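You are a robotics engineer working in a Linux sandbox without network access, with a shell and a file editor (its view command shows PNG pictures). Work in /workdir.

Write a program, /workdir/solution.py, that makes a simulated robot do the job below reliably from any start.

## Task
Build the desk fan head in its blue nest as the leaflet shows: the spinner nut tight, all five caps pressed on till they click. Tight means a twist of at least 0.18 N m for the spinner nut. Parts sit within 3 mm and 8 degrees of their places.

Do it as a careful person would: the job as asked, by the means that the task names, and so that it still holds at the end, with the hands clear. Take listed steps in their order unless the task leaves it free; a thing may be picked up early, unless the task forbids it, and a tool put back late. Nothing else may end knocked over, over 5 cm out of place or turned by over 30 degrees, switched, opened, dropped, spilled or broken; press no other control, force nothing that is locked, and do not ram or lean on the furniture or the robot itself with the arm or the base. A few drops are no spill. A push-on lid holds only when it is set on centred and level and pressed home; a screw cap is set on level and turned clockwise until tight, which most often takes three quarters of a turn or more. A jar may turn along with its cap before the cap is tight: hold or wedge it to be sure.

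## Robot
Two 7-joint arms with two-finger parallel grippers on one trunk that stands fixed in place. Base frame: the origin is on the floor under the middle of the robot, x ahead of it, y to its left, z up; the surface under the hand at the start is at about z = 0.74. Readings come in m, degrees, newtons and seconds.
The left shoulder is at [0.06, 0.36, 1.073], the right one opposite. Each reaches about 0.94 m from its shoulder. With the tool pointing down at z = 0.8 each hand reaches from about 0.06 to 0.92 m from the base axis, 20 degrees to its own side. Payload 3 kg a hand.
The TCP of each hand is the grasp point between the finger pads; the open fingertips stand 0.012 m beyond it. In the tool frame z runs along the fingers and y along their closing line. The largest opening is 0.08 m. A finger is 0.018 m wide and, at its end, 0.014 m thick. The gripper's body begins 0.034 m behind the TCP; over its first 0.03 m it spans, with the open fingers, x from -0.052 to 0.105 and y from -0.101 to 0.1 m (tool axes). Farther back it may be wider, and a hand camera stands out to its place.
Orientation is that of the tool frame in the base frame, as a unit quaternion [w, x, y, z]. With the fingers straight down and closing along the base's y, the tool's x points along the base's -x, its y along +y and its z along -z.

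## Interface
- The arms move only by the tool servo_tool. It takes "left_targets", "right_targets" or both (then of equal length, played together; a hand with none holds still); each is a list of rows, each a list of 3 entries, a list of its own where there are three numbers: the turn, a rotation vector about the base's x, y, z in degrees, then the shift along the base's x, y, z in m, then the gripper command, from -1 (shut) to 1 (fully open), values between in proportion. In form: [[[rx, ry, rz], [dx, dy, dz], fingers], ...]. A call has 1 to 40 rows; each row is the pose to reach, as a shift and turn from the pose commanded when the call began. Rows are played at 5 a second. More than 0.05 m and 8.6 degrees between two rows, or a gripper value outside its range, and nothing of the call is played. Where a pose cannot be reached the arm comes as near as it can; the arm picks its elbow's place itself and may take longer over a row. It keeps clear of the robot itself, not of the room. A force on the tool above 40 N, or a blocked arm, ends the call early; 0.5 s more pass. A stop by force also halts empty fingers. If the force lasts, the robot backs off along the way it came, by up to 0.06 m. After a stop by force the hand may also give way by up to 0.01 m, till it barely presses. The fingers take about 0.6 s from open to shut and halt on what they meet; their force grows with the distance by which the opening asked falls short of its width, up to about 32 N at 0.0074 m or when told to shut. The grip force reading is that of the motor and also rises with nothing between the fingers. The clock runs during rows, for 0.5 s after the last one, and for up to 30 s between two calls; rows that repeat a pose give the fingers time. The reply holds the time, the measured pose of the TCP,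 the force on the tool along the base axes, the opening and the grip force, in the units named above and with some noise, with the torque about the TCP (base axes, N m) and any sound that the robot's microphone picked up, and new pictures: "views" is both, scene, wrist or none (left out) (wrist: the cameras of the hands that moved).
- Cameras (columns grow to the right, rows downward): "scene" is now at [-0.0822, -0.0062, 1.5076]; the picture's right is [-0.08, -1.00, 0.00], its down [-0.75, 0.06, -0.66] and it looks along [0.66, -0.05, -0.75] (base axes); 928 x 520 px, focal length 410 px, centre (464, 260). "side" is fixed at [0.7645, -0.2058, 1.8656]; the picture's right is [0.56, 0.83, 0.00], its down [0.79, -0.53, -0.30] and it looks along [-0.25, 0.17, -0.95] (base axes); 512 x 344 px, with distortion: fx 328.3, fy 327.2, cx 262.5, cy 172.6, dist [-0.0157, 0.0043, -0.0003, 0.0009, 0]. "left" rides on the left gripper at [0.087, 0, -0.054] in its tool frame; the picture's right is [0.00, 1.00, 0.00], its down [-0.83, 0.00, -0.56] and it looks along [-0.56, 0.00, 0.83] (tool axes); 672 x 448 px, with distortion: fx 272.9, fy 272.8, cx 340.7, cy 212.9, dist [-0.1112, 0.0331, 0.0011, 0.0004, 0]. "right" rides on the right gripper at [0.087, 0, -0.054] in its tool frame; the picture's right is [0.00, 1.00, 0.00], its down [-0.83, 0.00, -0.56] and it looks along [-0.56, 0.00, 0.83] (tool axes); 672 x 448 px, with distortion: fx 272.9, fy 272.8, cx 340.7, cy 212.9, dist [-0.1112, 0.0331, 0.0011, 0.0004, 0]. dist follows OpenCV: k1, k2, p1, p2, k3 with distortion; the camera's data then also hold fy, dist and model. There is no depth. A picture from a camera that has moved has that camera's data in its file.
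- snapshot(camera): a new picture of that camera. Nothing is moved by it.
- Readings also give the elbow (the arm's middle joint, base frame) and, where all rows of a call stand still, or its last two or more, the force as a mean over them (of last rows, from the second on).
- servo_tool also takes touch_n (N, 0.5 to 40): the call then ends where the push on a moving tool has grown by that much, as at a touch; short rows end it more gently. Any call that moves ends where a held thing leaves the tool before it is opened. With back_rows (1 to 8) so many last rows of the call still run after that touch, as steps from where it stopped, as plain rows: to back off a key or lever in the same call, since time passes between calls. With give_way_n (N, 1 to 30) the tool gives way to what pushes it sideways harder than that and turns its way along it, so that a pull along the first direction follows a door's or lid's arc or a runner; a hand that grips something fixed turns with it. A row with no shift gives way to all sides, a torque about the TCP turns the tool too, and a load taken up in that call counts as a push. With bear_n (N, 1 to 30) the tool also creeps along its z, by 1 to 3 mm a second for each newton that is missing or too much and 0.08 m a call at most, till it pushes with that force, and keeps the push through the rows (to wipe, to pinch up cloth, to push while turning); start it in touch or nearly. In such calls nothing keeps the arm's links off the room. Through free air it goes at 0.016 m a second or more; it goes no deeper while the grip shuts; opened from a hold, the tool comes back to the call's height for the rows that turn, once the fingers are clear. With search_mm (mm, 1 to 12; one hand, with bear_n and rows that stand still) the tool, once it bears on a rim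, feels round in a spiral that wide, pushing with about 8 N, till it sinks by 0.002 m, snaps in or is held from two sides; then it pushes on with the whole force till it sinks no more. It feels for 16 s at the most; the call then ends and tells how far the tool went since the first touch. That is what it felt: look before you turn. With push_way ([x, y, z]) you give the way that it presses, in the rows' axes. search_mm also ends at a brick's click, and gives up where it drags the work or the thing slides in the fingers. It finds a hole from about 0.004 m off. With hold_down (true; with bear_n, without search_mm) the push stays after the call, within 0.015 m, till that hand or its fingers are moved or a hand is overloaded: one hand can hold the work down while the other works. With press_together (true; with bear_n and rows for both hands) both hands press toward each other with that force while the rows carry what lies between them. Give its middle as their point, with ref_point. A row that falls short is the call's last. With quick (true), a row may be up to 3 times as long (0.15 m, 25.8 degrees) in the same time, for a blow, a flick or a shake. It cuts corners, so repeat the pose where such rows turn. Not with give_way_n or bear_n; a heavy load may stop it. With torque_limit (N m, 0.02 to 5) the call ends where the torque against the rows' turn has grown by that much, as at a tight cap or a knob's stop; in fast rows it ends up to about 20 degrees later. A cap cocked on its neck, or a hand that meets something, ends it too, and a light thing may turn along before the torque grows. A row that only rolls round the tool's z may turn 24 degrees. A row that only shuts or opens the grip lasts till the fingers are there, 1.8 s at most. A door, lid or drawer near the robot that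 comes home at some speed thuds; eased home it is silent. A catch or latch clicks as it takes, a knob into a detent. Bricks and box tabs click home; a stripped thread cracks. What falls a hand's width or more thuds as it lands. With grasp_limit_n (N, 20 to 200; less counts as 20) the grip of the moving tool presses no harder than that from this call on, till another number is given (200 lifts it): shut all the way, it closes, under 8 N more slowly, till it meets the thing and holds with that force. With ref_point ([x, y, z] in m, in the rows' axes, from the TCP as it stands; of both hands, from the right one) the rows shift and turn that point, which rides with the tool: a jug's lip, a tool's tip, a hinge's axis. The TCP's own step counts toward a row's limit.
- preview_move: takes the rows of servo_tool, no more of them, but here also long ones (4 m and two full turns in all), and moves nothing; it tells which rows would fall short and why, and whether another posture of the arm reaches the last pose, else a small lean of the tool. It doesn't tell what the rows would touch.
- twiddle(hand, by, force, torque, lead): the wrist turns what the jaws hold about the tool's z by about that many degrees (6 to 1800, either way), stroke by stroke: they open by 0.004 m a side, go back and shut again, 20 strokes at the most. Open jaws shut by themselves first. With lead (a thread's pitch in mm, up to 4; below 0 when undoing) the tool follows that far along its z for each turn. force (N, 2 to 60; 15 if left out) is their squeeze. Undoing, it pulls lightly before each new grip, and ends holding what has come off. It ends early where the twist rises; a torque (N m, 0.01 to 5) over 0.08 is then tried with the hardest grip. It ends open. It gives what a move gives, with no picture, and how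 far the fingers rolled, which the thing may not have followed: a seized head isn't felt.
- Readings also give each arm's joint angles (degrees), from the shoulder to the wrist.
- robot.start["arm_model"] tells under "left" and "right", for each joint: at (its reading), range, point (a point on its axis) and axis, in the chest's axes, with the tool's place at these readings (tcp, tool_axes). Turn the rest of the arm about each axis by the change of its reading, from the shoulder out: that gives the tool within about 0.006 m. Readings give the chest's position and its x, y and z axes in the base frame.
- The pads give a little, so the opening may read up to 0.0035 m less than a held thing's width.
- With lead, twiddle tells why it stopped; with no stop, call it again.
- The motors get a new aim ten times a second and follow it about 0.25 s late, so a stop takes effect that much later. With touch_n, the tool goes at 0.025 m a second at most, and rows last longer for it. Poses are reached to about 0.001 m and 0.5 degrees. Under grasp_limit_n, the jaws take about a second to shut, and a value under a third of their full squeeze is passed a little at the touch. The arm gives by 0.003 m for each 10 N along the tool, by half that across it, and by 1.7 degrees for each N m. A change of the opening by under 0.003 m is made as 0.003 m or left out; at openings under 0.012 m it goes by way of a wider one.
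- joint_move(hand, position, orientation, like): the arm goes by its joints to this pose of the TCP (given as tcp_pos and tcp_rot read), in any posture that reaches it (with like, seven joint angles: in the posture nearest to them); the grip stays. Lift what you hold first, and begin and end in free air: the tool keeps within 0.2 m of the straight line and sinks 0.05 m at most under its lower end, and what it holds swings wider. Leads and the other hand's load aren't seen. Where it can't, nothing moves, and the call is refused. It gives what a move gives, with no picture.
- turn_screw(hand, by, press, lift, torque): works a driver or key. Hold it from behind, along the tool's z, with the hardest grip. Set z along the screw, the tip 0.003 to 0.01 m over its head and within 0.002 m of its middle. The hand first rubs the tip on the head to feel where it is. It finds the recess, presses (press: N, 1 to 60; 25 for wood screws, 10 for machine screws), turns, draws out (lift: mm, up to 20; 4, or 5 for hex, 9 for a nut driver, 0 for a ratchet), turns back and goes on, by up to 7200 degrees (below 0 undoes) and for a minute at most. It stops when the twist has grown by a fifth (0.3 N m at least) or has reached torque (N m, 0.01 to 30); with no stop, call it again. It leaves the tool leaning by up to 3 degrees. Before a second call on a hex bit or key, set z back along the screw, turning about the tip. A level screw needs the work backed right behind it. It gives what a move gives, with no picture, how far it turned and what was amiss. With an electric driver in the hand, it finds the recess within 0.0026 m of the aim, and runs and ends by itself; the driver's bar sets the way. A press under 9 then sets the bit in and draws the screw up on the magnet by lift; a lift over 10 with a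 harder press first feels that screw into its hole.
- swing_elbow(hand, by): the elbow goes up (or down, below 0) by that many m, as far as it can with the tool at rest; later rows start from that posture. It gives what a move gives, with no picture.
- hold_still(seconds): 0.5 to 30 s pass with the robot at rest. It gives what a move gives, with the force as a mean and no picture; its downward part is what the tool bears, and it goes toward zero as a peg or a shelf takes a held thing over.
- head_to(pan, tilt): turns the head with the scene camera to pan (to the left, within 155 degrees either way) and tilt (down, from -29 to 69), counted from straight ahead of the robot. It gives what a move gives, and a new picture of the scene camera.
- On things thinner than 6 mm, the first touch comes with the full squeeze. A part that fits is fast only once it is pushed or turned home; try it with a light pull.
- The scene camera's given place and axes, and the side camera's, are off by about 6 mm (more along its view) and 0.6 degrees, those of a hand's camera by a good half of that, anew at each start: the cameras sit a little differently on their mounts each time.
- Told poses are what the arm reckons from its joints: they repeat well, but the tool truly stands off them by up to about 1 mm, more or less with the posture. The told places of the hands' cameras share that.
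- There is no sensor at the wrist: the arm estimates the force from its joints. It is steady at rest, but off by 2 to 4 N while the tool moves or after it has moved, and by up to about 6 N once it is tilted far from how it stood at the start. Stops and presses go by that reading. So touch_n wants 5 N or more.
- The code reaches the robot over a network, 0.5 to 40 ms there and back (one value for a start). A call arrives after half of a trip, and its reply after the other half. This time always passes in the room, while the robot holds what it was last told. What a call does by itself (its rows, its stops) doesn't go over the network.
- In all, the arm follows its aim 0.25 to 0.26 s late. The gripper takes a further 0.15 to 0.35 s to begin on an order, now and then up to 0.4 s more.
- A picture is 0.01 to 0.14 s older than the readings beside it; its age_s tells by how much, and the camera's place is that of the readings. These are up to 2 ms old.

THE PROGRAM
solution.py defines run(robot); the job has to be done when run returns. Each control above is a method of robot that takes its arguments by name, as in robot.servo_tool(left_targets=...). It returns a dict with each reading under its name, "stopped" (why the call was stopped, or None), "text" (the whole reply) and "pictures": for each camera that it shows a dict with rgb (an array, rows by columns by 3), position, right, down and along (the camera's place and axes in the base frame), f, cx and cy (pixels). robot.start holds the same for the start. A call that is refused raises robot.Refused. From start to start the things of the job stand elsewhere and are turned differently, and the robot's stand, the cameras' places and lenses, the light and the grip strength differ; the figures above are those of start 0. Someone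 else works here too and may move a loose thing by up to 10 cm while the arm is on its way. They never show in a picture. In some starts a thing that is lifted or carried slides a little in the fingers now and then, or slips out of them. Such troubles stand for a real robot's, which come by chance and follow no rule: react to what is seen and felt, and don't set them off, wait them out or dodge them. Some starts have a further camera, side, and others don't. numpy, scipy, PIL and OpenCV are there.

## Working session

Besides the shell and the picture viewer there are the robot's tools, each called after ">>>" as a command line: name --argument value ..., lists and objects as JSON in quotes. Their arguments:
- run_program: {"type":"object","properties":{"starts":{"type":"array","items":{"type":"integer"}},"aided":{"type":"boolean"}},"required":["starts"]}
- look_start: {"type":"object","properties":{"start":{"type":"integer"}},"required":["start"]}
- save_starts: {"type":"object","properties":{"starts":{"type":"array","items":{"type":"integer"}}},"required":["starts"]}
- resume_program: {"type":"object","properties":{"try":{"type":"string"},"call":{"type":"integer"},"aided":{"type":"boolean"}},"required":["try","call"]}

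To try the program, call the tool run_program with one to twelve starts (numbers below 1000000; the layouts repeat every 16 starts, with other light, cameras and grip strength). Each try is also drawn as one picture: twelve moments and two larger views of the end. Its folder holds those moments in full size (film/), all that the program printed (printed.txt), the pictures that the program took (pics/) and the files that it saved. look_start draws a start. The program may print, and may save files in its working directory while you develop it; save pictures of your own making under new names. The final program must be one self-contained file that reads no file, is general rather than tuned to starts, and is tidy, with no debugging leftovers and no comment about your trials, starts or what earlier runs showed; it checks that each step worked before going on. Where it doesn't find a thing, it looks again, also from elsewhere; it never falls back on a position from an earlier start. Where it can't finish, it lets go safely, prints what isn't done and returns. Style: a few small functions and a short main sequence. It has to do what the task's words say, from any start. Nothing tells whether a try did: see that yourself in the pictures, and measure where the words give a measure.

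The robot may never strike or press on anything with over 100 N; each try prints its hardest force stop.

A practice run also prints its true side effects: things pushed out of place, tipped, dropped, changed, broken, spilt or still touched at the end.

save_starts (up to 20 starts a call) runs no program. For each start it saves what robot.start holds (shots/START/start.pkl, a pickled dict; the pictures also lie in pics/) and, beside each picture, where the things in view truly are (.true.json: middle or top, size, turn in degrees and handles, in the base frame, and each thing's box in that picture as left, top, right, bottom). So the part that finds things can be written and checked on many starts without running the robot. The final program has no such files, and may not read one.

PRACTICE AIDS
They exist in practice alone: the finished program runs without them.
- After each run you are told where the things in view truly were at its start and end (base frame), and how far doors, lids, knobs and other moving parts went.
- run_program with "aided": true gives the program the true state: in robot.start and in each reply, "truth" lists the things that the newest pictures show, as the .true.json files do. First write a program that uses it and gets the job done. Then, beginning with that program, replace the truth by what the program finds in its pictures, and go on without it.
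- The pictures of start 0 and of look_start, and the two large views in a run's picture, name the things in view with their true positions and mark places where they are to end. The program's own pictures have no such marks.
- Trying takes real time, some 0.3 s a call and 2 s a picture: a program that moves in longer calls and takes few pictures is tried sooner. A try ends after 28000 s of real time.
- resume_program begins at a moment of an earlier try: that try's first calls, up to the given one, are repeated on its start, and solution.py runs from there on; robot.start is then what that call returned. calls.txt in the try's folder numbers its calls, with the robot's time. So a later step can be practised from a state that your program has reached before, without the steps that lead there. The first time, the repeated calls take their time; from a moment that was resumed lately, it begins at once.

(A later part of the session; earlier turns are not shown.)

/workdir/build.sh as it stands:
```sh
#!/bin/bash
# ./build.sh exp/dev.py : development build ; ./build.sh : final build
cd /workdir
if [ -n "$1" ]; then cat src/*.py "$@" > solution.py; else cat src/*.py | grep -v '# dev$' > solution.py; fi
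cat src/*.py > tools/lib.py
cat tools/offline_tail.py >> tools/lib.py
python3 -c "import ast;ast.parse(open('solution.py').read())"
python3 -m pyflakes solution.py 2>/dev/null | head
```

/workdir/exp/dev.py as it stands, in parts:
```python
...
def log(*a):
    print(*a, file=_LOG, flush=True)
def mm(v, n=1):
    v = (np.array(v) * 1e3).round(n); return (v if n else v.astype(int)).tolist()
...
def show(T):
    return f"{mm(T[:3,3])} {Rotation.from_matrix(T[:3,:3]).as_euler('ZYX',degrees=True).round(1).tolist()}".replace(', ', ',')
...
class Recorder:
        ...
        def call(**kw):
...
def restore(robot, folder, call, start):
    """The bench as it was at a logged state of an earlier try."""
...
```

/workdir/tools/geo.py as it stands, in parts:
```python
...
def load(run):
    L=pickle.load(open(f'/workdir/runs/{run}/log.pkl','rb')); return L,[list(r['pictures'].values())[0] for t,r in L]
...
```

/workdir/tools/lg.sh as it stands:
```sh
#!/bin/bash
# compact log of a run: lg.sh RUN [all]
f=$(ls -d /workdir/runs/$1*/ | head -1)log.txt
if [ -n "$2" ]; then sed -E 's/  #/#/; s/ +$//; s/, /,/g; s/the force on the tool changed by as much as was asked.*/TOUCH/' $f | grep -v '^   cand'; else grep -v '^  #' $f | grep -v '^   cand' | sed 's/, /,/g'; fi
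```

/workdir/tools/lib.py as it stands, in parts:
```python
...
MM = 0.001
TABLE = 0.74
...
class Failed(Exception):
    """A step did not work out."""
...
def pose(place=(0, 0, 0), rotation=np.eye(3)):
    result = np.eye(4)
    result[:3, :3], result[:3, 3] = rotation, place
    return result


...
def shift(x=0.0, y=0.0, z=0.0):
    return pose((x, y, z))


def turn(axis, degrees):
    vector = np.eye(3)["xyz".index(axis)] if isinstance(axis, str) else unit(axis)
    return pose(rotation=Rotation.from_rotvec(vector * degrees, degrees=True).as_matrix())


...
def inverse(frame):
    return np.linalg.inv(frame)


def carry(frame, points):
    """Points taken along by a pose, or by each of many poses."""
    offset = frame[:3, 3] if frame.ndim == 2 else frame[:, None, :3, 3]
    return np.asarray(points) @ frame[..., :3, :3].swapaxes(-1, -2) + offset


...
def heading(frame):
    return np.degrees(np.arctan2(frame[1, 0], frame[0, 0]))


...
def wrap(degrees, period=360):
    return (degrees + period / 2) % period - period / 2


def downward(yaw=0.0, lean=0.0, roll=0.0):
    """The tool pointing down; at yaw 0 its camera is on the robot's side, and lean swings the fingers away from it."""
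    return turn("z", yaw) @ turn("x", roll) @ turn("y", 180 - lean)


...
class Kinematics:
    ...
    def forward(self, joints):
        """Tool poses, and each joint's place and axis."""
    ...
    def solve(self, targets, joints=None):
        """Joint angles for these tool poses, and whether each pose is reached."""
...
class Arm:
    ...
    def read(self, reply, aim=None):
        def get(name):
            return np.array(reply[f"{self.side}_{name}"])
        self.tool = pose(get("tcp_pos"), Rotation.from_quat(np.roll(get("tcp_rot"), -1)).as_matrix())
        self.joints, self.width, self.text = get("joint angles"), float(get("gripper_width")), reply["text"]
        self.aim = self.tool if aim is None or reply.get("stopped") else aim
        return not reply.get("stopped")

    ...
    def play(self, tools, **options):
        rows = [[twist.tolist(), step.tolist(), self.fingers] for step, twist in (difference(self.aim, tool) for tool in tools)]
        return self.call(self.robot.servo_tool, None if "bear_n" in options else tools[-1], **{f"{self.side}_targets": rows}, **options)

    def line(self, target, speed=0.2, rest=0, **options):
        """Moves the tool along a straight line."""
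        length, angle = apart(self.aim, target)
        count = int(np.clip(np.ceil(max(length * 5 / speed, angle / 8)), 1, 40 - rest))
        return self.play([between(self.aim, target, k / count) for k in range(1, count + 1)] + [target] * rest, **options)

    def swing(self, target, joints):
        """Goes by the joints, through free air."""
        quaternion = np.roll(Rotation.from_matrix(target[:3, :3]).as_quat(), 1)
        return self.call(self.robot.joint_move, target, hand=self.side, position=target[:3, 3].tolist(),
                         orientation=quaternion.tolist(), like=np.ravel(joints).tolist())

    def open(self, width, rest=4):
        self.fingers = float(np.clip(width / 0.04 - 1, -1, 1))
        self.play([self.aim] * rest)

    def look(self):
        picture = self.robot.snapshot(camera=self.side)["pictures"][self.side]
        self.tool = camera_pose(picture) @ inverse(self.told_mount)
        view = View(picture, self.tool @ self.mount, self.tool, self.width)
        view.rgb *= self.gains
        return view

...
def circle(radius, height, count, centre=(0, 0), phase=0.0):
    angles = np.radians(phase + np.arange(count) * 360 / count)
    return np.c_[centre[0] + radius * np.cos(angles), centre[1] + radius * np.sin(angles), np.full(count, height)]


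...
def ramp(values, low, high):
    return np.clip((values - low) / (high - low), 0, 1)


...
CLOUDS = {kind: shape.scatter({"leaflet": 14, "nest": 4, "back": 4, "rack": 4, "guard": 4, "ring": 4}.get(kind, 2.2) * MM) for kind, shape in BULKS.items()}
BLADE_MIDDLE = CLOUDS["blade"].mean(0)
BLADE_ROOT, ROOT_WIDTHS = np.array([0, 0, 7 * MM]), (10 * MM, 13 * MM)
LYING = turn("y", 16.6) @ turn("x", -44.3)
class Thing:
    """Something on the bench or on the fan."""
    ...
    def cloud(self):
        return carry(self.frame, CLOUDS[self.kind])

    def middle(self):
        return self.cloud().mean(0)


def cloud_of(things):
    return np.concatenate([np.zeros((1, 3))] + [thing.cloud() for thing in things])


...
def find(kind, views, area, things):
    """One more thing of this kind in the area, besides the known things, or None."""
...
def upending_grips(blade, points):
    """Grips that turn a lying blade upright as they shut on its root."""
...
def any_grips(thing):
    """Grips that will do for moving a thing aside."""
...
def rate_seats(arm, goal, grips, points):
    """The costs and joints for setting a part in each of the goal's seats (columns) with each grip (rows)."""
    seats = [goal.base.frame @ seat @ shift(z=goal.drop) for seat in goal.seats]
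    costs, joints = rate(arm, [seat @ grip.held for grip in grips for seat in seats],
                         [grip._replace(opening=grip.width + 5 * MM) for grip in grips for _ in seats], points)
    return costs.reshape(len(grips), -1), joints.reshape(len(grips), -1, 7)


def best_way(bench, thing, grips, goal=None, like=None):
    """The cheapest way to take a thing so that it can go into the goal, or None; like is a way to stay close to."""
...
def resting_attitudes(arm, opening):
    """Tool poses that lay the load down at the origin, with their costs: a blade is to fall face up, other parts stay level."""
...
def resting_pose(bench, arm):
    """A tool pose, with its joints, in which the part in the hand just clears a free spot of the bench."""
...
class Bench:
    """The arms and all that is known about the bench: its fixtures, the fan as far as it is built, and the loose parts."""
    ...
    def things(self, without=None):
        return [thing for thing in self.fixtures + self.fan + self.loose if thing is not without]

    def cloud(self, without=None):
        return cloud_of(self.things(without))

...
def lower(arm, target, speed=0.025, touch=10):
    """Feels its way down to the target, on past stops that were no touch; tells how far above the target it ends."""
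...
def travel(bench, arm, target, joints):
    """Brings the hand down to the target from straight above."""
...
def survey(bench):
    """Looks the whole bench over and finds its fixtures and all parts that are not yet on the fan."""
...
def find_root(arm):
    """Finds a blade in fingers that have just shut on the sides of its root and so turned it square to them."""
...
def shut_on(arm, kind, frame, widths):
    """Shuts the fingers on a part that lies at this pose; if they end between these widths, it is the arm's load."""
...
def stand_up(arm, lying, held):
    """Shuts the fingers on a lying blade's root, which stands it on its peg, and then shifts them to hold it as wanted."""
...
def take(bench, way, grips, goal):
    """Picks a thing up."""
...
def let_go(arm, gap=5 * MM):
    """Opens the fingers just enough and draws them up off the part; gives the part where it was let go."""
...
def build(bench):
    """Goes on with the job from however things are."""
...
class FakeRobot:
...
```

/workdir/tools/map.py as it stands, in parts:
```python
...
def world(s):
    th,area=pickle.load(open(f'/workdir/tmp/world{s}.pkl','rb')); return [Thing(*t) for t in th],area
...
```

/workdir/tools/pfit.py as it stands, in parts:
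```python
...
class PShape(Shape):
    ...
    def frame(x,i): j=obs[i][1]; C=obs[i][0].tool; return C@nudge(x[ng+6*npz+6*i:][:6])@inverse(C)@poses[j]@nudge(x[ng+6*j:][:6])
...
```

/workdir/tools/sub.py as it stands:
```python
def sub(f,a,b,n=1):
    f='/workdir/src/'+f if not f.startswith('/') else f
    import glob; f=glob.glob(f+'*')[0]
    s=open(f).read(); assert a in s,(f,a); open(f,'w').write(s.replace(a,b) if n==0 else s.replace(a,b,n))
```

View /workdir/tmp/a.png

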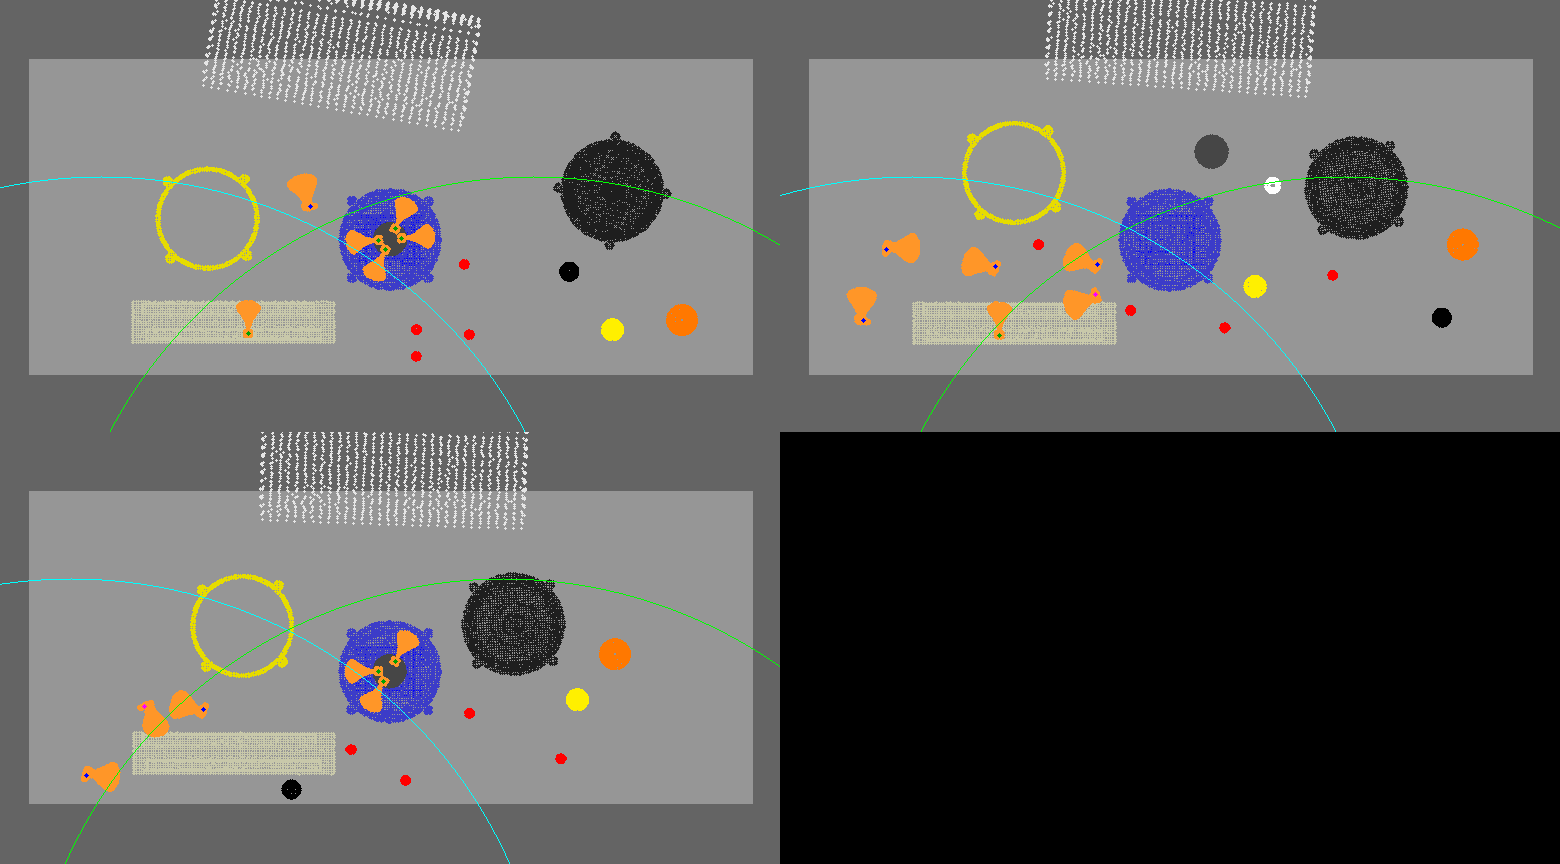

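```bash
cd /workdir; for s in 17 18 22 23 24; do echo == $s; tools/lg.sh 031_start$s | grep 'FAILED' | sort | uniq -c | cut -c1-170; done; tools/lg.sh 031_start23 all | grep -B7 'slipped' | cut -c1-150 | grep -v 'true\|load'; tools/lg.sh 031_start17 all | grep -B3 'REFUSED' | cut -c1-260 | head -20; grep -B8 'back is not where' runs/031_start17/log.txt | cut -c1-150
```

```text
== 17
      1 FAILED the back is not where it was put
      1 FAILED the blade cannot be set in as it is held
      1 FAILED the fingers did not get hold of the blade
      3 FAILED the right arm refused a move: it found no way there; nothing moved
== 18
      1 FAILED no blade can be taken
      2 FAILED the blade cannot be set in as it is held
      1 FAILED the blade is not where it was
      1 FAILED the fingers did not get hold of the blade
      1 FAILED the right arm refused a move: it found no way there; nothing moved
== 22
      1 FAILED the disc is not where it was
== 23
      1 FAILED the blade cannot be set in as it is held
      2 FAILED the blade has slipped out of the fingers
      3 FAILED the fingers did not get hold of the blade
      1 FAILED the stud cap is not where it was
== 24
      1 FAILED the blade cannot be set in as it is held
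#615 ser l t1057 p[575.2,391.7,764.2] F[0.1,3.1,1.4] w15.1
#616 ser l t1060 p[575.3,391.7,764.2] F[-0.1,3.2,1.6] w12.0
  shut 12.0 [10.0,13.0]
#618 ser l t1060 p[575.5,392.0,778.3] F[1.2,2.0,2.7] w12.0
#619 ser l t1062 p[574.8,392.1,892.7] F[0.3,1.8,1.8] w0.0  stopped in row 5 (left hand): the held thing left the tool; the commanded pose is now the m
FAILED the blade has slipped out of the fingers
--
#861 ser l t1479 p[544.7,100.4,801.5] F[2.4,1.2,4.2] w67.3
#862 ser l t1480 p[545.8,100.7,801.2] F[2.1,1.5,3.4] w67.3
#863 ser l t1483 p[545.4,100.7,756.4] F[1.2,0.9,3.7] w67.3 {'touch_n': 7}
#864 ser l t1485 p[545.4,100.6,756.5] F[1.3,1.0,3.8] w59.8
  shut 59.8 [23.6,67.4]
#865 ser l t1486 p[545.3,100.8,771.3] F[2.1,-0.6,4.3] w59.8
#866 ser l t1488 p[546.0,100.6,901.3] F[1.7,0.7,3.3] w0.0  stopped in row 5 (left hand): the held thing left the tool; the commanded pose is now the m
FAILED the blade has slipped out of the fingers
  load stud cap [-0.2,-0.0,0.0] [0.0,0.5,-0.0] 0.61 w 12.6 tcp [0.2,0.0,19.6] [179.9,-23.4,180.0]
      true [-0.6,0.3,1.0] tilt 0 0
PUT stud cap [728.9,-679.3,759.6] [59.9,-23.4,180.0]
#114 joint_move REFUSED it found no way there; nothing moved
FAILED the right arm refused a move: it found no way there; nothing moved
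PUT stud cap [729.0,-664.3,759.6] [89.9,-23.4,180.0]
#115 joint_move REFUSED it found no way there; nothing moved
FAILED the right arm refused a move: it found no way there; nothing moved
PUT stud cap [713.9,-694.3,759.6] [59.9,-23.4,180.0]
#116 joint_move REFUSED it found no way there; nothing moved
  #65 ser r t129 p[694.2, -601.8, 882.8] F[-0.4, -1.6, 0.1] w17.6  
  #67 ser r t130 p[699.2, -529.1, 872.6] F[2.2, -0.6, -0.2] w17.6  
  #68 ser r t132 p[763.3, -561.3, 882.1] F[0.3, 0.0, 1.0] w17.6  
  #70 ser r t134 p[698.4, -529.2, 873.0] F[1.1, 0.2, -0.9] w17.6  
   cand back [700.1,-529.2,737.8] [-0.4,-0.0,0.0] 0.43 0.3
   cand back [747.9,-512.9,740.5] [29.5,-0.0,0.0] 0.16 0.16
   cand back [638.7,-529.3,740.1] [-35.9,0.0,-0.0] 0.14 0.17
   cand back [647.0,-543.2,739.5] [5.8,-0.0,-0.0] 0.14 0.17
FAILED the back is not where it was put
```

```bash
cd /workdir; cat > exp/f4.py <<'E'
def gentle(A, widths, **o):
    A.fingers = -1.0
    rows = [[[0, 0, 0], [0, 0, 0], w / 40 - 1] for w in widths]
    return A.call(A.robot.servo_tool, A.aim, left_targets=rows, **o)
def experiment(robot):
    b = restore(robot, '031_start24', 39, 24); A = b.arms[0]
    t = min((t for t in b.loose if t.kind == 'blade'), key=lambda t: -t.frame[1, 3]); b.loose.remove(t); mid = t.middle(); home = np.array([0.5, 0.44, 0.75])
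    variants = ['base', 'gradual', 'limit', 'high']
    H = shift(*mid[:2], 0.80) @ downward(heading(t.frame)); travel(b, A, H, A.chain.solve(H)[0]); yaw0 = heading(t.frame); trial = 0; odd = 0
    while trial < 56 and odd < 25:
        var = variants[trial % 4]; op = 32 * MM
        A.open(op, 1); H = shift(*mid[:2], 0.80) @ downward(yaw0); A.line(H @ shift(-0.06, 0.035), rest=1); vs = [A.look()]; A.line(H, rest=1); vs.append(A.look())
        t = find('blade', vs, mid[:2, None] + (-0.06, 0.06), b.things())
        try:
            if t is None:
                known = list(b.loose); survey(b); t = max((t for t in b.loose if t.kind == 'blade'), key=lambda t: min(np.linalg.norm(t.middle() - k.middle()) for k in known)); b.loose.remove(t); log('odd lost', show(t.frame)); odd += 1
                mid = t.middle(); H = shift(*mid[:2], 0.80) @ downward(yaw0); travel(b, A, H, A.chain.solve(H)[0]); continue
            if not upending_grips(t, b.cloud()) or abs(wrap(heading(t.frame) - yaw0)) > 100:
                odd += 1; log('odd', show(t.frame)); b.loose.append(t); w = best_way(b, t, any_grips(t)); take(b, w, any_grips, None)
                tool = resting_attitudes(A, A.width + 0.01)[0][1]; tool = shift(*home[:2]) @ turn('z', yaw0 - heading(tool @ A.load.frame)) @ tool
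                travel(b, A, shift(z=0.05) @ tool, A.chain.solve(tool)[0]); lower(A, tool, touch=6); mid = let_go(A, 0.01).middle()
                H = shift(*mid[:2], 0.80) @ downward(yaw0); travel(b, A, H, A.chain.solve(H)[0]); continue
        except Failed as e:
            log('odd fail', e); A.load = None; b.loose = [x for x in b.loose if x is not t]; continue
        trial += 1
        G = shift(z=1.5 * MM * (var == 'high')) @ t.frame @ upending_grips(t, b.cloud())[0].tool
        A.line(shift(z=0.03) @ G); short = lower(A, G, touch=7); mid = t.middle()
        try:
            if var == 'gradual': gentle(A, [26, 26, 23, 23, 20, 20, 20, 17, 17, 17, 14, 14, 14, 11, 11, 11])
            if var == 'limit': gentle(A, [0] * 10, grasp_limit_n=20)
            w1 = A.width; stop = 'stopped' in A.text
            shut_on(A, 'blade', t.frame, ROOT_WIDTHS); find_root(A)
            log('T', var, mm(w1), stop, mm(A.width), show(inverse(A.load.frame)))
            F = A.tool @ A.load.frame; T = A.aim; A.line(shift(z=0.01) @ T)
            D = shift(*home[:2]) @ turn('z', wrap(yaw0 - heading(F))) @ shift(*-carry(F, BLADE_MIDDLE)[:2]); A.line(D @ shift(z=0.01) @ T); A.line(D @ shift(z=0.001) @ T, 0.03); mid = home.copy()
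        except Failed:
            log('T', var, mm(w1), stop, mm(A.width), 'FAIL', 'stopped' in A.text)
        A.load = None; A.fingers = 0.025 / 0.04 - 1; A.play([A.aim] * 5, grasp_limit_n=200); A.line(shift(z=0.03) @ A.aim)
E
./build.sh exp/dev.py exp/f4.py; grep -h 'see back' runs/031_*/log.txt | cut -c1-80
```

```text
  see back [0.3,-1.0,-1.1] [0.1,0.0,-0.0] 0.75 0.88 3 [754.3,-170.1,738.9] [-0.0
  see back [0.5,0.3,-2.4] [0.0,0.0,-0.0] 0.79 0.87 3 [698.8,-529.7,730.9] [0.0,0
  see back [-0.8,-0.3,-0.5] [-0.3,-0.0,0.0] 0.75 0.88 3 [755.5,-120.1,739.5] [-0
  see back [0.2,-0.5,-1.5] [-0.1,-0.0,0.0] 0.81 0.88 3 [746.2,-675.1,731.5] [-0.
  see back [0.6,-0.7,-0.3] [-0.1,0.0,-0.0] 0.77 0.88 3 [754.8,-70.5,739.7] [-0.2
```

>>> resume_program --try "031_start24" --call 39 --aided true

```text
start 24: the program ran to its end; ended at 988 s after 808 calls; force stops 1, the hardest at 40 N; side effects: none; picture: runs/033_start24/film.png
truly, at the start (base frame, m): spacer ring middle [0.443, -0.329, 0.744], turned 170.0 degrees; impeller hub middle [0.515, -0.556, 0.746], turned 169.0 degrees; fan blade middle [0.495, 0.29, 0.756], turned -16.0 degrees; fan blade middle [0.483, 0.416, 0.748], turned -54.0 degrees; fan blade middle [0.617, 0.346, 0.748], turned -147.0 degrees; fan blade middle [0.632, 0.296, 0.748], turned -7.0 degrees; fan blade middle [0.465, -0.129, 0.748], turned -15.0 degrees; fan blade middle [0.471, 0.065, 0.769], turned 0.0 degrees; clamp disc middle [0.625, -0.224, 0.744], turned 150.0 degrees; rim ring middle [0.662, 0.138, 0.755], turned 20.0 degrees; wire front guard middle [0.686, -0.399, 0.759], turned -174.0 degrees; spinner nut middle [0.779, -0.22, 0.748], turned 177.0 degrees; stud cap middle [0.45, -0.054, 0.747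], turned 45.0 degrees; stud cap middle [0.477, -0.286, 0.747], turned -114.0 degrees; stud cap middle [0.526, 0.14, 0.747], turned -129.0 degrees; stud cap middle [0.513, -0.341, 0.747], turned 17.0 degrees
truly, at the end (base frame, m): spacer ring middle [0.443, -0.329, 0.744], turned 170.0 degrees; impeller hub middle [0.515, -0.556, 0.746], turned 169.0 degrees; fan blade middle [0.495, 0.29, 0.756], turned -16.0 degrees; fan blade middle [0.505, 0.426, 0.747], turned -10.0 degrees; fan blade middle [0.617, 0.346, 0.748], turned -147.0 degrees; fan blade middle [0.632, 0.296, 0.748], turned -7.0 degrees; fan blade middle [0.465, -0.129, 0.748], turned -15.0 degrees; fan blade middle [0.471, 0.065, 0.769], turned 0.0 degrees; clamp disc middle [0.625, -0.224, 0.744], turned 150.0 degrees; rim ring middle [0.662, 0.138, 0.755], turned 20.0 degrees; wire front guard middle [0.686, -0.399, 0.759], turned -174.0 degrees; spinner nut middle [0.779, -0.22, 0.748], turned 177.0 degrees; stud cap middle [0.45, -0.054, 0.747], turned 45.0 degrees; stud cap middle [0.477, -0.286, 0.747], turned -114.0 degrees; stud cap middle [0.526, 0.14, 0.747], turned -129.0 degrees; stud cap middle [0.513, -0.341, 0.747], turned 17.0 degrees
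```

```bash
cd /workdir; tools/lg.sh 033 | grep '^T \|odd' | sort -s -k2,2 | sed -E 's/\[(-?[0-9.]+),(-?[0-9.]+),(-?[0-9.]+)\] \[[-0-9.]+,([-0-9.]+),[-0-9.]+\]/x\1 z\3 p\4/; s/False/-/g' | cut -c1-70 | paste - - ; tail -3 runs/033*/log.txt | cut -c1-200
```

```text
T base 32.4 - 12.2 x5.6 z1.3 p-9.5	T base 32.2 - 12.2 x5.6 z0.3 p14.4
T base 32.2 - 12.2 x5.3 z4.0 p1.5	T base 32.0 - 12.2 x6.8 z4.2 p7.5
T base 32.2 - 12.2 x4.0 z-1.2 p12.1	T base 32.0 - 12.2 x4.7 z2.3 p3.1
T base 32.0 - 12.0 x6.5 z4.3 p3.1	T base 32.0 - 12.0 x5.6 z3.5 p5.8
T base 32.0 - 12.2 x5.4 z3.8 p3.8	T base 32.2 - 12.0 x0.6 z2.2 p-0.5
T base 32.2 - 12.0 x6.2 z0.8 p16.3	T base 32.0 - 12.2 x7.1 z1.9 p10.6
T base 32.2 - 12.2 x6.5 z2.3 p11.1	T base 32.0 - 12.0 x3.7 z1.9 p-0.2
T gradual 12.0 - 12.0 x1.8 z2.1 p7.1	T gradual 12.0 - 12.0 x5.5 z3.8 p4.6
T gradual 12.0 - 12.0 x2.0 z4.1 p3.1	T gradual 12.0 - 12.0 x3.9 z3.3 p6.4
T gradual 14.3 - 14.3 FAIL -	T gradual 12.0 - 12.0 x-1.6 z3.8 p6.1
T gradual 12.0 - 12.0 x5.3 z3.4 p-0.0	T gradual 12.2 - 12.0 x6.1 z0.9 p14.7
T gradual 12.0 - 12.0 x3.5 z3.0 p-1.5	T gradual 12.2 - 12.2 x4.8 z3.8 p5.0
T gradual 12.0 - 12.0 x-0.3 z3.1 p4.8	T gradual 12.0 - 12.0 x5.4 z3.4 p-1.5
T gradual 12.0 - 12.0 x1.3 z2.1 p7.4	T gradual 12.0 - 12.0 x-3.5 z3.0 p3.1
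T high 32.2 - 12.2 x5.0 z5.8 p6.3	T high 32.0 - 12.2 x6.6 z2.8 p8.8
T high 32.0 - 12.0 x2.7 z2.9 p1.6	T high 32.2 - 12.0 x-2.2 z2.8 p6.6
T high 32.0 - 12.0 x-1.5 z5.2 p-1.2	T high 32.0 - 12.2 x4.8 z3.9 p4.6
T high 32.0 - 12.0 x5.0 z5.3 p4.4	T high 32.0 - 12.0 x5.2 z0.7 p12.9
T high 32.2 - 12.2 x7.9 z3.4 p8.8	T high 32.0 - 12.0 x5.8 z4.2 p6.5
T high 32.0 - 12.0 x4.7 z4.7 p8.4	T high 32.0 - 12.2 x3.3 z3.4 p2.2
T high 32.2 - 12.0 x-0.3 z4.7 p-6.8	T high 32.0 - 0.0 FAIL -
T limit 12.2 - 12.2 x5.8 z4.1 p6.3	T limit 12.0 - 12.0 x6.2 z3.7 p6.2
T limit 12.0 - 12.0 x6.0 z2.3 p6.5	T limit 12.2 - 12.2 x7.4 z2.8 p7.2
T limit 12.0 - 12.0 x4.2 z3.4 p5.1	T limit 12.0 - 12.0 x6.9 z4.5 p6.1
T limit 12.0 - 12.0 x2.6 z4.3 p5.8	T limit 12.0 - 12.0 x5.0 z3.9 p3.4
T limit 12.2 - 12.2 x7.1 z3.9 p6.4	T limit 12.0 True 12.0 x8.3 z3.2 p5.5
T limit 12.0 - 12.0 x5.3 z3.2 p6.4	T limit 12.0 - 12.0 x7.8 z3.3 p6.4
T limit 12.2 - 12.2 x5.9 z3.7 p7.7	T limit 12.0 - 12.0 x6.7 z3.6 p7.0
  #807 ser l t988 p[489.5, 455.3, 755.5] F[-0.8, -2.8, 0.4] w25.1 {'grasp_limit_n': 200} 
  #808 ser l t988 p[489.3, 455.5, 785.4] F[-0.2, -1.7, 0.0] w25.1  
cpu 25 calls 808 t 988
```

```bash
cd /workdir; python3 - <<'E'
import re,glob,collections,numpy as np
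D=collections.defaultdict(list)
for f in sorted(glob.glob('runs/031_*/log.txt')):
    for l in open(f):
        m=re.match(r'  (base|seated|load|see) ([a-z ]+?) (\[.*?\]) (\[.*?\]) ([\d.]+)',l)
        if m: D[m[1],m[2]].append([float(m[5]),*eval(m[3]),*eval(m[4])])
for k in sorted(D):
    a=np.array(D[k]); print(k,len(a),'agr',np.sort(a[:,0])[:4].tolist(),np.median(a[:,0]).round(2),'dxy',np.hypot(a[:,1],a[:,2]).max().round(1),'dz',a[:,3].min(),a[:,3].max(),'ang',np.abs(a[:,4:]).max(0))
E
for s in 17 22; do tools/lg.sh 031_start$s all | awk '/TAKE .* cap .*guard/{p=1} p' | grep 'sink\|bear_n\|click\|seated' | sed -E "s/#[0-9]+ ser . t[0-9]+ p\[[-0-9.]+,[-0-9.]+,([0-9.]+)\] F\[[-0-9.]+,[-0-9.]+,([-0-9.]+)\].*'bear_n': ([0-9]+)[^}]*\}/z\1 F\2 b\3/" | cut -c1-60 | paste -sd' ' | sed 's/  sink/\nsink/g'; done
```

```text
('base', 'back') 34 agr [0.56, 0.57, 0.58, 0.6] 0.75 dxy 1.6 dz -1.5 0.7 ang [1.2 0.2 0.2]
('base', 'guard') 25 agr [0.3, 0.31, 0.34, 0.58] 0.7 dxy 2.8 dz -0.8 0.8 ang [1.5 0.3 0.3]
('base', 'hub') 40 agr [0.66, 0.7, 0.71, 0.75] 0.84 dxy 2.2 dz -1.4 1.0 ang [5.9 0.2 0.1]
('base', 'nest') 2 agr [0.66, 0.73] 0.7 dxy 1.6 dz -0.3 0.4 ang [0.4 0.  0.1]
('base', 'rack') 36 agr [0.59, 0.69, 0.7, 0.74] 0.8 dxy 2.9 dz -0.9 1.4 ang [0.3 1.2 0.3]
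('load', 'back') 7 agr [0.71, 0.72, 0.73, 0.75] 0.75 dxy 0.3 dz -0.2 -0.0 ang [0.3 0.2 0.3]
('load', 'blade') 237 agr [0.14, 0.15, 0.19, 0.2] 0.58 dxy 15.5 dz -3.3 9.0 ang [22.1 21.1 48.9]
('load', 'centre cap') 10 agr [0.8, 0.8, 0.8, 0.81] 0.82 dxy 2.3 dz 0.2 1.0 ang [0.  2.5 0.1]
('load', 'disc') 10 agr [0.58, 0.64, 0.72, 0.75] 0.77 dxy 0.7 dz -0.4 0.2 ang [0.  0.8 0.2]
('load', 'guard') 10 agr [0.59, 0.6, 0.66, 0.7] 0.7 dxy 1.3 dz -0.6 0.6 ang [0.2 0.8 0.9]
('load', 'hub') 14 agr [0.65, 0.76, 0.77, 0.83] 0.84 dxy 0.5 dz -0.5 0.6 ang [0.3 0.3 0.2]
('load', 'nut') 11 agr [0.62, 0.62, 0.62, 0.71] 0.72 dxy 0.6 dz -0.5 0.1 ang [0.  0.5 0.1]
('load', 'ring') 10 agr [0.4, 0.67, 0.7, 0.73] 0.8 dxy 2.0 dz -2.1 0.0 ang [1.1 0.4 0.3]
('load', 'spacer') 14 agr [0.56, 0.6, 0.64, 0.66] 0.68 dxy 0.6 dz -0.4 0.3 ang [0.  2.2 0.1]
('load', 'stud cap') 42 agr [0.51, 0.59, 0.61, 0.62] 0.82 dxy 1.0 dz -0.5 0.3 ang [0.  1.7 0.1]
('seated', 'back') 2 agr [0.88, 0.89] 0.88 dxy 1.1 dz -1.1 -0.1 ang [0.  0.3 0.2]
('seated', 'blade') 75 agr [0.39, 0.52, 0.53, 0.54] 0.68 dxy 1.7 dz -0.5 1.1 ang [2.  3.3 3.8]
('seated', 'centre cap') 5 agr [0.93, 0.94, 0.95, 0.95] 0.95 dxy 3.1 dz 0.4 1.3 ang [0.2 0.4 0.6]
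('seated', 'disc') 5 agr [0.58, 0.59, 0.6, 0.62] 0.6 dxy 0.5 dz 0.4 1.0 ang [0.1 0.3 0.4]
('seated', 'guard') 5 agr [0.7, 0.74, 0.77, 0.77] 0.77 dxy 1.3 dz -0.7 1.6 ang [0.2 0.2 0.2]
('seated', 'hub') 7 agr [0.83, 0.83, 0.86, 0.88] 0.88 dxy 0.7 dz 0.1 0.5 ang [5.7 0.2 0.2]
('seated', 'nut') 5 agr [0.77, 0.8, 0.82, 0.82] 0.82 dxy 0.9 dz -0.6 -0.1 ang [0.2 0.5 0.5]
('seated', 'ring') 5 agr [0.65, 0.66, 0.76, 0.77] 0.76 dxy 0.5 dz -0.5 0.3 ang [0.8 0.2 0.1]
('seated', 'spacer') 7 agr [0.85, 0.86, 0.89, 0.9] 0.9 dxy 1.0 dz -0.1 0.9 ang [0.1 1.  1. ]
('seated', 'stud cap') 20 agr [0.01, 0.75, 0.78, 0.79] 0.84 dxy 1.9 dz -0.4 1.1 ang [0.2 0.5 0.5]
('see', 'back') 5 agr [0.75, 0.75, 0.77, 0.79] 0.77 dxy 1.0 dz -2.4 -0.3 ang [0.3 0.  0. ]
('see', 'blade') 109 agr [0.06, 0.52, 0.59, 0.59] 0.77 dxy 3.3 dz -4.8 4.5 ang [3.  7.2 5.2]
('see', 'centre cap') 5 agr [0.89, 0.9, 0.91, 0.94] 0.91 dxy 2.7 dz -0.4 1.1 ang [0. 0. 0.]
('see', 'disc') 6 agr [0.0, 0.64, 0.85, 0.86] 0.86 dxy 1.6 dz -0.4 0.5 ang [0. 0. 0.]
('see', 'guard') 5 agr [0.41, 0.66, 0.67, 0.68] 0.67 dxy 1.2 dz -0.5 1.8 ang [0.2 0.  0. ]
('see', 'hub') 7 agr [0.73, 0.84, 0.85, 0.89] 0.89 dxy 1.6 dz -0.9 1.4 ang [0.2 0.  0. ]
('see', 'nut') 6 agr [0.72, 0.73, 0.74, 0.79] 0.76 dxy 2.1 dz -0.9 0.1 ang [0. 0. 0.]
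('see', 'ring') 5 agr [0.74, 0.83, 0.87, 0.88] 0.87 dxy 1.3 dz -0.7 1.1 ang [0.1 0.  0. ]
('see', 'spacer') 7 agr [0.68, 0.77, 0.79, 0.8] 0.8 dxy 1.9 dz -1.8 0.8 ang [0. 0. 0.]
('see', 'stud cap') 23 agr [0.0, 0.81, 0.83, 0.84] 0.88 dxy 2.6 dz -1.4 0.8 ang [0. 0. 0.]

sink 0.1 [0.6,-0.3] z864.6 F11.2 b12 z863.1 F15.3 b16 heard: snap   click 16 105.5   seated stud cap [0.7,-0.3,-0.2] [-0.1,0.5,0.1] 0.89 True 
sink -1.4 [-0.2,0.2] z863.7 F11.9 b12 z862.1 F15.8 b16 heard: snap   click 16 105.1   seated stud cap [0.0,-0.7,-0.4] [-0.0,-0.2,0.1] 0.86 True 
sink -1.4 [-0.0,0.3] z864.8 F11.8 b12 z863.7 F14.5 b16 heard: snap   click 16 106.2   seated stud cap [0.2,-0.2,0.6] [0.0,-0.0,-0.2] 0.78 True 
sink 0.1 [0.2,0.8] z865.3 F10.6 b12 z863.5 F15.0 b16 heard: snap   click 16 105.1   seated stud cap [0.8,-0.2,-0.0] [-0.1,0.1,0.0] 0.83 True 
sink 1.5 [0.4,0.1] z889.8 F12.0 b12 heard: snap   click 12 136.0   seated centre cap [0.1,0.4,0.4] [-0.1,-0.2,-0.1] 0.93 True

sink -1.3 [-0.0,0.2] z865.3 F11.6 b12 z863.8 F15.5 b16 heard: snap   click 16 107.0   seated stud cap [-0.5,-0.4,0.5] [-0.2,-0.2,0.5] 0.84 True 
sink -0.2 [0.2,0.2] z863.9 F12.8 b12 z863.5 F15.8 b16 z861.3 F19.8 b20 heard: snap   click 20 104.5   seated stud cap [-0.1,-0.0,1.1] [0.1,-0.4,-0.1] 0.92 True 
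sink -1.2 [0.1,-0.4] z864.4 F12.6 b12 z863.5 F15.3 b16 z861.4 F20.1 b20 z860.4 F24.8 b24 heard: snap   click 24 102.8   seated stud cap [-0.1,0.4,-0.3] [0.1,0.1,-0.1] 0.84 True 
sink 1.4 [0.5,-0.0] z871.6 F10.8 b12 z863.7 F15.0 b16 z862.5 F20.2 b20 z862.1 F23.4 b24 z862.1 F27.6 b28   seated stud cap [-0.1,-0.1,-0.1] [-0.0,-0.1,0.1] 0.01 Fals 
sink 3.5 [0.4,-0.0] z891.8 F1.4 b8 the right tool went since the first touch: [0 z891.5 F12.5 b12 z891.4 F15.8 b16 z890.3 F19.8 b20 heard: snap   click 20 136.0   seated centre cap [2.4,-1.9,1.3] [-0.2,-0.3,-0.2] 0.95 Tru
```

```bash
cd /workdir; python3 - <<'E'
import re,glob
for f in sorted(glob.glob('runs/031_*/log.txt')):
    L=open(f).read().split('\n'); call=0
    for i,l in enumerate(L):
        m=re.match(r'  #(\d+)',l)
        if m: call=m[1]
        m=re.match(r'  load blade (\[.*?\]) (\[.*?\]) ([\d.]+) w ([\d.]+) tcp (.*)',l)
        if m and float(m[3])<.33: print(f[14:16],call,m[3],m[5],L[i+1].strip())
E
```

```text
17 352 0.27 [6.7,0.1,1.3] [-179.7,7.8,-179.4] true [0.1, -1.1, 0.2] tilt 8 8
18 822 0.15 [3.6,0.0,-0.9] [179.9,12.9,180.0] true [-3.1, -0.8, 0.6] tilt 16 13
20 244 0.27 [8.1,-0.2,0.4] [179.5,18.2,179.5] true [1.7, -0.1, -0.2] tilt 17 18
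21 372 0.14 [5.3,0.2,-0.1] [-180.0,13.3,-179.6] true [-2.8, 0.8, 1.7] tilt 12 13
21 379 0.32 [7.8,-0.2,11.6] [-180.0,7.8,-179.7] true [1.2, -1.0, -3.7] tilt 13 8
23 437 0.26 [5.4,-0.1,0.6] [-179.6,13.2,-179.8] true [-0.0, -0.3, -1.7] tilt 18 13
23 766 0.27 [-0.1,-0.0,-2.0] [180.0,13.1,-179.4] true [-6.3, 0.4, -0.7] tilt 11 13
23 783 0.2 [11.9,-0.3,9.5] [-179.5,0.8,179.8] true [2.7, 0.2, -7.0] tilt 8 1
24 407 0.19 [-2.3,-0.0,0.9] [180.0,10.0,-179.8] true [-7.3, -0.7, 1.3] tilt 18 10
```

```bash
cd /workdir; cat tools/sub.py; cp -r src tmp/src_031; cd tools; python3 - <<'E'
from sub import sub
sub('00','TRIES = 12','TRIES = 25')
sub('20','''    def swing(self, target, joints):
        """Goes by the joints, through free air."""
        quaternion = np.roll(Rotation.from_matrix(target[:3, :3]).as_quat(), 1)
        return self.call(self.robot.joint_move, target, hand=self.side, position=target[:3, 3].tolist(),
                         orientation=quaternion.tolist(), like=np.ravel(joints).tolist())

    def open(self, width, rest=4):
        self.fingers = float(np.clip(width / 0.04 - 1, -1, 1))
        self.play([self.aim] * rest)
''','''    def swing(self, target, joints, splits=2):
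        """Goes by the joints, through free air; a way that is refused as a whole is taken in halves."""
        quaternion = np.roll(Rotation.from_matrix(target[:3, :3]).as_quat(), 1)
        try:
            self.call(self.robot.joint_move, target, hand=self.side, position=target[:3, 3].tolist(),
                      orientation=quaternion.tolist(), like=np.ravel(joints).tolist())
        except Failed:
            if not splits:
                raise
            posture = (self.joints + joints) / 2
            halfway = pose((self.tool[:3, 3] + target[:3, 3]) / 2, self.chain.forward(posture)[0][0, :3, :3])
            self.swing(halfway, self.chain.solve(halfway, posture)[0], splits - 1)
            self.swing(target, joints, splits - 1)

    def open(self, width, rest=4, **options):
        self.fingers = float(np.clip(width / 0.04 - 1, -1, 1))
        self.play([self.aim] * rest, **options)
''')
sub('74','''# tool is the tool's pose on the part as it lies, held its pose on the part once the fingers are shut (None if not known).
Grip = namedtuple("Grip", "tool held width opening cost")''','''# tool is the tool's pose on the part as it lies, held its pose on the part once the fingers are shut (None if not known).
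Grip = namedtuple("Grip", "tool held width opening cost upends", defaults=(0, False))''')
sub('74','11.7 * MM, 32 * MM, yaw / 90) for','11.7 * MM, 32 * MM, yaw / 90, upends=True) for')
sub('74','(5, 9), range(0, 360, 15), leans)','(5, 9, 13, 17), range(0, 360, 15), leans)')
sub('74','+ (depth - 5) / 5\n','+ (depth - 5) / 5 + (width / (40 * MM)) ** 2\n')
sub('76','''def choices(bench, kind):''','''def neighbours(bench, thing):
    """The other loose things that lie round a thing, the nearest first."""
    tree = cKDTree(thing.cloud())
    gaps = {other: tree.query(other.cloud())[0].min() for other in bench.loose if other is not thing}
    return [other for other in sorted(gaps, key=gaps.get) if gaps[other] < 0.1]


def blockers(bench, thing):
    """As many of a thing's neighbours as have to go before it can be taken."""
    trial, near = copy.copy(bench), neighbours(bench, thing)
    for count in range(1, len(near) + 1):
        trial.loose = [other for other in bench.loose if other not in near[:count]]
        if best_way(trial, thing, any_grips(thing)):
            return near[:count]
    return []


def choices(bench, kind):''')
sub('76','''    tree = cKDTree(cloud_of(things))
    yield [(other, any_grips, None) for other in bench.loose if other.kind != kind and tree.query(other.cloud())[0].min() < 25 * MM]
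''','''    in_the_way = [blockers(bench, thing) for thing in things]
    yield [(others[-1], any_grips, None) for others in in_the_way if others]
    yield [(other, any_grips, None) for others in in_the_way if others for other in neighbours(bench, others[-1])[:2]]
''')
sub('76','''    radius = np.linalg.norm((CLOUDS[kind] - CLOUDS[kind].mean(0))[:, :2], axis=1).max()
    gap = np.minimum(cKDTree(bench.cloud()[:, :2]).query(grid)[0], grid[:, 0] - bench.area[0][0]) - radius
''','''    radii, points = np.linalg.norm((CLOUDS[kind] - CLOUDS[kind].mean(0))[:, :2], axis=1), bench.cloud()
    radius, foot = radii.max(), radii[CLOUDS[kind][:, 2] < 45 * MM].max()
    gap = np.minimum(cKDTree(points[:, :2]).query(grid)[0], grid[:, 0] - bench.area[0][0])
    free = (gap > foot + 8 * MM) & (cKDTree(points[points[:, 2] > TABLE + 34 * MM, :2]).query(grid)[0] > radius + 8 * MM)
''')
sub('76','costs = (4 * ramp(gap, 0.05, 0) +','costs = (80 * np.maximum(radius + 0.05 - gap, 0) +')
sub('76','return grid[gap > 8 * MM], costs[gap > 8 * MM]','return grid[free], costs[free]')
sub('76','Grip(None, None, arm.width, arm.width + 10 * MM, 0)','Grip(None, None, arm.width, arm.width + 10 * MM)')
sub('85','Grip(None, inverse(arm.load.frame), arm.width, 0, 0)','Grip(None, inverse(arm.load.frame), arm.width, 0)')
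sub('85','''    """Shuts the fingers on a part that lies at this pose; if they end between these widths, it is the arm's load."""
    arm.open(0, 8)
''','''    """Shuts the fingers slowly on a part that lies at this pose; if they end between these widths, it is the arm's load."""
    arm.open(0, 9, grasp_limit_n=20)
    arm.open(0, 4, grasp_limit_n=200)
''')
sub('85','''    if grip.held is None:
        shut_on(arm, kind, frame, (0.4''','''    if grip.upends:
        stand_up(arm, frame, grip.held)
    elif grip.held is None:
        shut_on(arm, kind, frame, (0.4''')
sub('85','''    elif grip.held is grip.tool:''','''    else:''')
sub('85','''@ arm.load.frame
    else:
        stand_up(arm, frame, grip.held)
''','''@ arm.load.frame
''')
E
cd ..; ./build.sh exp/dev.py; cat tools/sym.py; ls tmp/world*
```

```text
def sub(f,a,b,n=1):
    f='/workdir/src/'+f if not f.startswith('/') else f
    import glob; f=glob.glob(f+'*')[0]
    s=open(f).read(); assert a in s,(f,a); open(f,'w').write(s.replace(a,b) if n==0 else s.replace(a,b,n))
from map import *
ORDER=['spacer','hub']+['blade']*6+['disc','nut','ring','guard']+['stud cap']*4+['centre cap']
def desc(T):
    z=T[:3,2]; return f"yaw{heading(T@turn('y',180)):.0f} lean{np.degrees(np.arcsin(T[2,0])):.0f}"
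def simulate(s,verbose=True,things=None):
    b=Bench(FakeRobot(s)); th,b.area=world(s); th=things or th
    b.fast=[t for t in th if t.kind in('back','rack','leaflet')]; b.loose=[t for t in th if t not in b.fast]; out=[]
    for kind in ORDER:
        for k in range(8):
            t0=time.time()
            try: way,grips,goal=next_move(b,kind)
            except Failed as e: out.append('FAIL '+str(e)); pickle.dump(([(t.kind,t.frame) for t in b.fast],[(t.kind,t.frame) for t in b.loose],kind),open(f'../tmp/fail{s}.pkl','wb')); return out
            arm,t,g=way.arm,way.thing,way.grip; b.loose.remove(t); tool=way.frame@g.tool
            txt=f"{t.kind.replace('stud cap','cap').replace('centre cap','ccap')} {arm.side[0]}{way.cost:.1f}"+(f"/{np.degrees(np.arcsin(tool[2,0])):.0f}" if abs(tool[2,0])>.1 else '')
            if goal:
                c,j=rate_seats(arm,goal,[g],b.cloud()); new=Thing(t.kind,goal.base.frame@goal.seats[c[0].argmin()])
                if goal.base.kind=='rack': b.loose.append(new); out.append('['+txt+('U' if g.held is not g.tool else 'R')+']')
                else: b.fast.append(new); out.append(txt); break
            else:
                arm.load=Thing(t.kind,inverse(g.tool)); arm.width=g.width; arm.tool=tool
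                try: T,j=resting_pose(b,arm)
                except Failed as e: out.append('FAIL '+str(e)); return out
                F=T@arm.load.frame
                if t.kind=='blade':
                    m=carry(F,BLADE_MIDDLE); F=turn('z',heading(F))@LYING; F[:3,3]=np.r_[m[:2]-carry(F,BLADE_MIDDLE)[:2],TABLE+.01]
                b.loose.append(Thing(t.kind,F)); out.append('{'+txt+f"->{((F[:2,3]-b.fast[0].frame[:2,3])*1e3).round().astype(int).tolist()}"+'}')
        else: out.append('LOOP '+kind); return out
    return out
if __name__=='__main__':
    for s in map(int,sys.argv[1:]):
        t0=time.time(); print(s,', '.join(simulate(s)).replace('blade','b'),f'{time.time()-t0:.0f}s',flush=True)
tmp/world0.pkl
tmp/world1.pkl
tmp/world10.pkl
tmp/world11.pkl
tmp/world12.pkl
tmp/world13.pkl
tmp/world14.pkl
tmp/world15.pkl
tmp/world2.pkl
tmp/world3.pkl
tmp/world4.pkl
tmp/world5.pkl
tmp/world6.pkl
tmp/world7.pkl
tmp/world8.pkl
tmp/world9.pkl
```

```bash
cd /workdir/tools; cat > sym.py <<'E'
import lib
from map import *
def simulate(s,seed=0):
    b=Bench(FakeRobot(s)); th,b.area=world(s); out=[]; R=np.random.default_rng(seed*100+s)
    b.fixtures=[Thing('nest',th[0].frame.copy())]+[t for t in th if t.kind in('rack','leaflet')]; b.fan=[t for t in th if t.kind=='back']; b.loose=[t for t in th if t not in b.fixtures+b.fan]
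    def move(b,way,grips=any_grips,goal=None):
        arm,t,g=way.arm,way.thing,way.grip; tool=way.frame@g.tool
        if seed and R.random()<.1 and t.kind!='back' and t.frame[2,3]<TABLE+.015:
            tree=cKDTree(b.cloud(without=t))
            for k in range(30):
                F=shift(*circle(R.uniform(.05,.1),0,1,phase=R.uniform(0,360))[0])@t.frame; c=Thing(t.kind,F).cloud(); m=c.mean(0)
                if tree.query(c)[0].min()>.008 and (m[:2]>np.array(b.area)[:,0]+.03).all() and (m[:2]<np.array(b.area)[:,1]-.03).all() and cKDTree(b.cloud(without=t)[:,:2]).query(c[:,:2])[0].min()>.002:
                    t.frame=F; out.append(f'!{t.kind}{mm(m[:2]-th[0].frame[:2,3],0)}'); raise Failed('moved')
        b.loose,b.fan=([o for o in x if o is not t] for x in (b.loose,b.fan))
        txt=f"{t.kind.replace('stud cap','cap').replace('centre cap','ccap')} {arm.side[0]}{way.cost:.1f}"+(f"/{np.degrees(np.arcsin(tool[2,0])):.0f}" if abs(tool[2,0])>.1 else '')
        if goal:
            c,j=rate_seats(arm,goal,[g],b.cloud()); new=Thing(t.kind,goal.base.frame@goal.seats[c[0].argmin()])
            (b.loose if goal.base.kind=='rack' else b.fan).append(new)
            if way.cost>4: out.append(txt)
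        else:
            arm.load=Thing(t.kind,inverse(g.tool)); arm.width=g.width; arm.tool=tool
            try: T,j=resting_pose(b,arm)
            except Failed: b.loose.append(t); raise
            finally: load,arm.load=arm.load,None
            F=T@load.frame
            if t.kind=='blade':
                m=carry(F,BLADE_MIDDLE); F=turn('z',heading(F))@LYING; F[:3,3]=np.r_[m[:2]-carry(F,BLADE_MIDDLE)[:2],TABLE+.01]
            b.loose.append(Thing(t.kind,F)); out.append('{'+txt+f"->{((F[:2,3]-b.fixtures[0].frame[:2,3])*1e3).round().astype(int).tolist()}"+'}')
    lib.move=move; lib.survey=lambda b:None; fails=0
    while fails<3:
        try: build(b); return out+['OK']
        except Failed as e:
            b.setbacks+=1
            if str(e)!='moved': fails+=1; out.append('FAIL '+str(e))
    pickle.dump([[(t.kind,t.frame) for t in x] for x in (b.fixtures,b.fan,b.loose)]+[b.area],open(f'../tmp/fail{s}_{seed}.pkl','wb'))
    return out
if __name__=='__main__':
    seed=int(sys.argv[1])
    for s in map(int,sys.argv[2:]):
        t0=time.time(); print(s,', '.join(simulate(s,seed)).replace('blade','b').replace(', ',','),f'{time.time()-t0:.0f}s',flush=True)
E
export OMP_NUM_THREADS=1 OPENBLAS_NUM_THREADS=1; (timeout 560 python3 sym.py 0 0 1 2 3 4 5 6 7 > ../tmp/s0.txt 2>&1 &  timeout 560 python3 sym.py 0 8 9 10 11 12 13 14 15 > ../tmp/s1.txt 2>&1; wait); cat ../tmp/s0.txt ../tmp/s1.txt
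```

```text
0 {b l2.7->[-105,522]},{b l2.7->[-30,342]},OK 61s
1 {back r0.0->[-55,-361]},{cap r2.3/24->[-70,-555]},{b r2.5->[-45,-303]},{b l2.8->[-1,445]},{cap l3.5/-30->[-40,240]},OK 85s
2 {b l0.4->[10,423]},OK 43s
3 {b l1.0->[-1,390]},{b l3.9/-12->[0,390]},OK 48s
4 {b l4.0/-12->[137,440]},{b l3.7->[-19,395]},{b l3.8/-12->[0,445]},OK 90s
5 {back r0.0->[-10,-556]},{b r1.8/24->[-75,-274]},{nut r2.8/24->[-70,-405]},OK 82s
6 {b r4.2/-12->[-52,-358]},{b l4.3/-12->[-142,539]},{b l5.1/-12->[-37,479]},OK 77s
7 {b l2.4->[-25,481]},{b r2.5->[-85,-403]},OK 70s
8 {b r3.3->[-45,-414]},OK 58s
9 {b l0.4->[-35,459]},{b r3.7->[-104,-245]},OK 63s
10 {spacer r4.8/6->[-85,-240]},{b l4.1/-12->[-10,408]},OK 59s
11 {b r0.6/-12->[103,235]},{b l2.1->[7,403]},{cap l5.1/-30->[-155,-195]},OK 56s
12 {back r0.0->[-130,-346]},{hub r4.1/30->[-100,-540]},{b l2.5->[-5,364]},{b l2.6->[-1,415]},OK 64s
13 {b l1.8/-24->[-1,385]},OK 38s
14 {b l0.4->[10,378]},{b r1.6/24->[-95,-291]},{b l2.8/-12->[-11,333]},OK 58s
15 {b l2.9->[-12,383]},{b r3.0->[-109,-397]},{b r3.2->[-43,385]},OK 72s
```

```bash
cd /workdir/tools; export OMP_NUM_THREADS=1 OPENBLAS_NUM_THREADS=1; mkdir -p ../tmp/symrun; cp lib.py map.py sym.py ../tmp/symrun/; sed -i "s#'../tmp/fail#'/workdir/tmp/fail#" ../tmp/symrun/sym.py; cd ../tmp/symrun; (for k in 1 2; do python3 sym.py $k $(seq 0 15) > ../s$k.txt 2>&1 & done; wait) > /dev/null 2>&1 &
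sleep 1; echo started
```

```text
started
```

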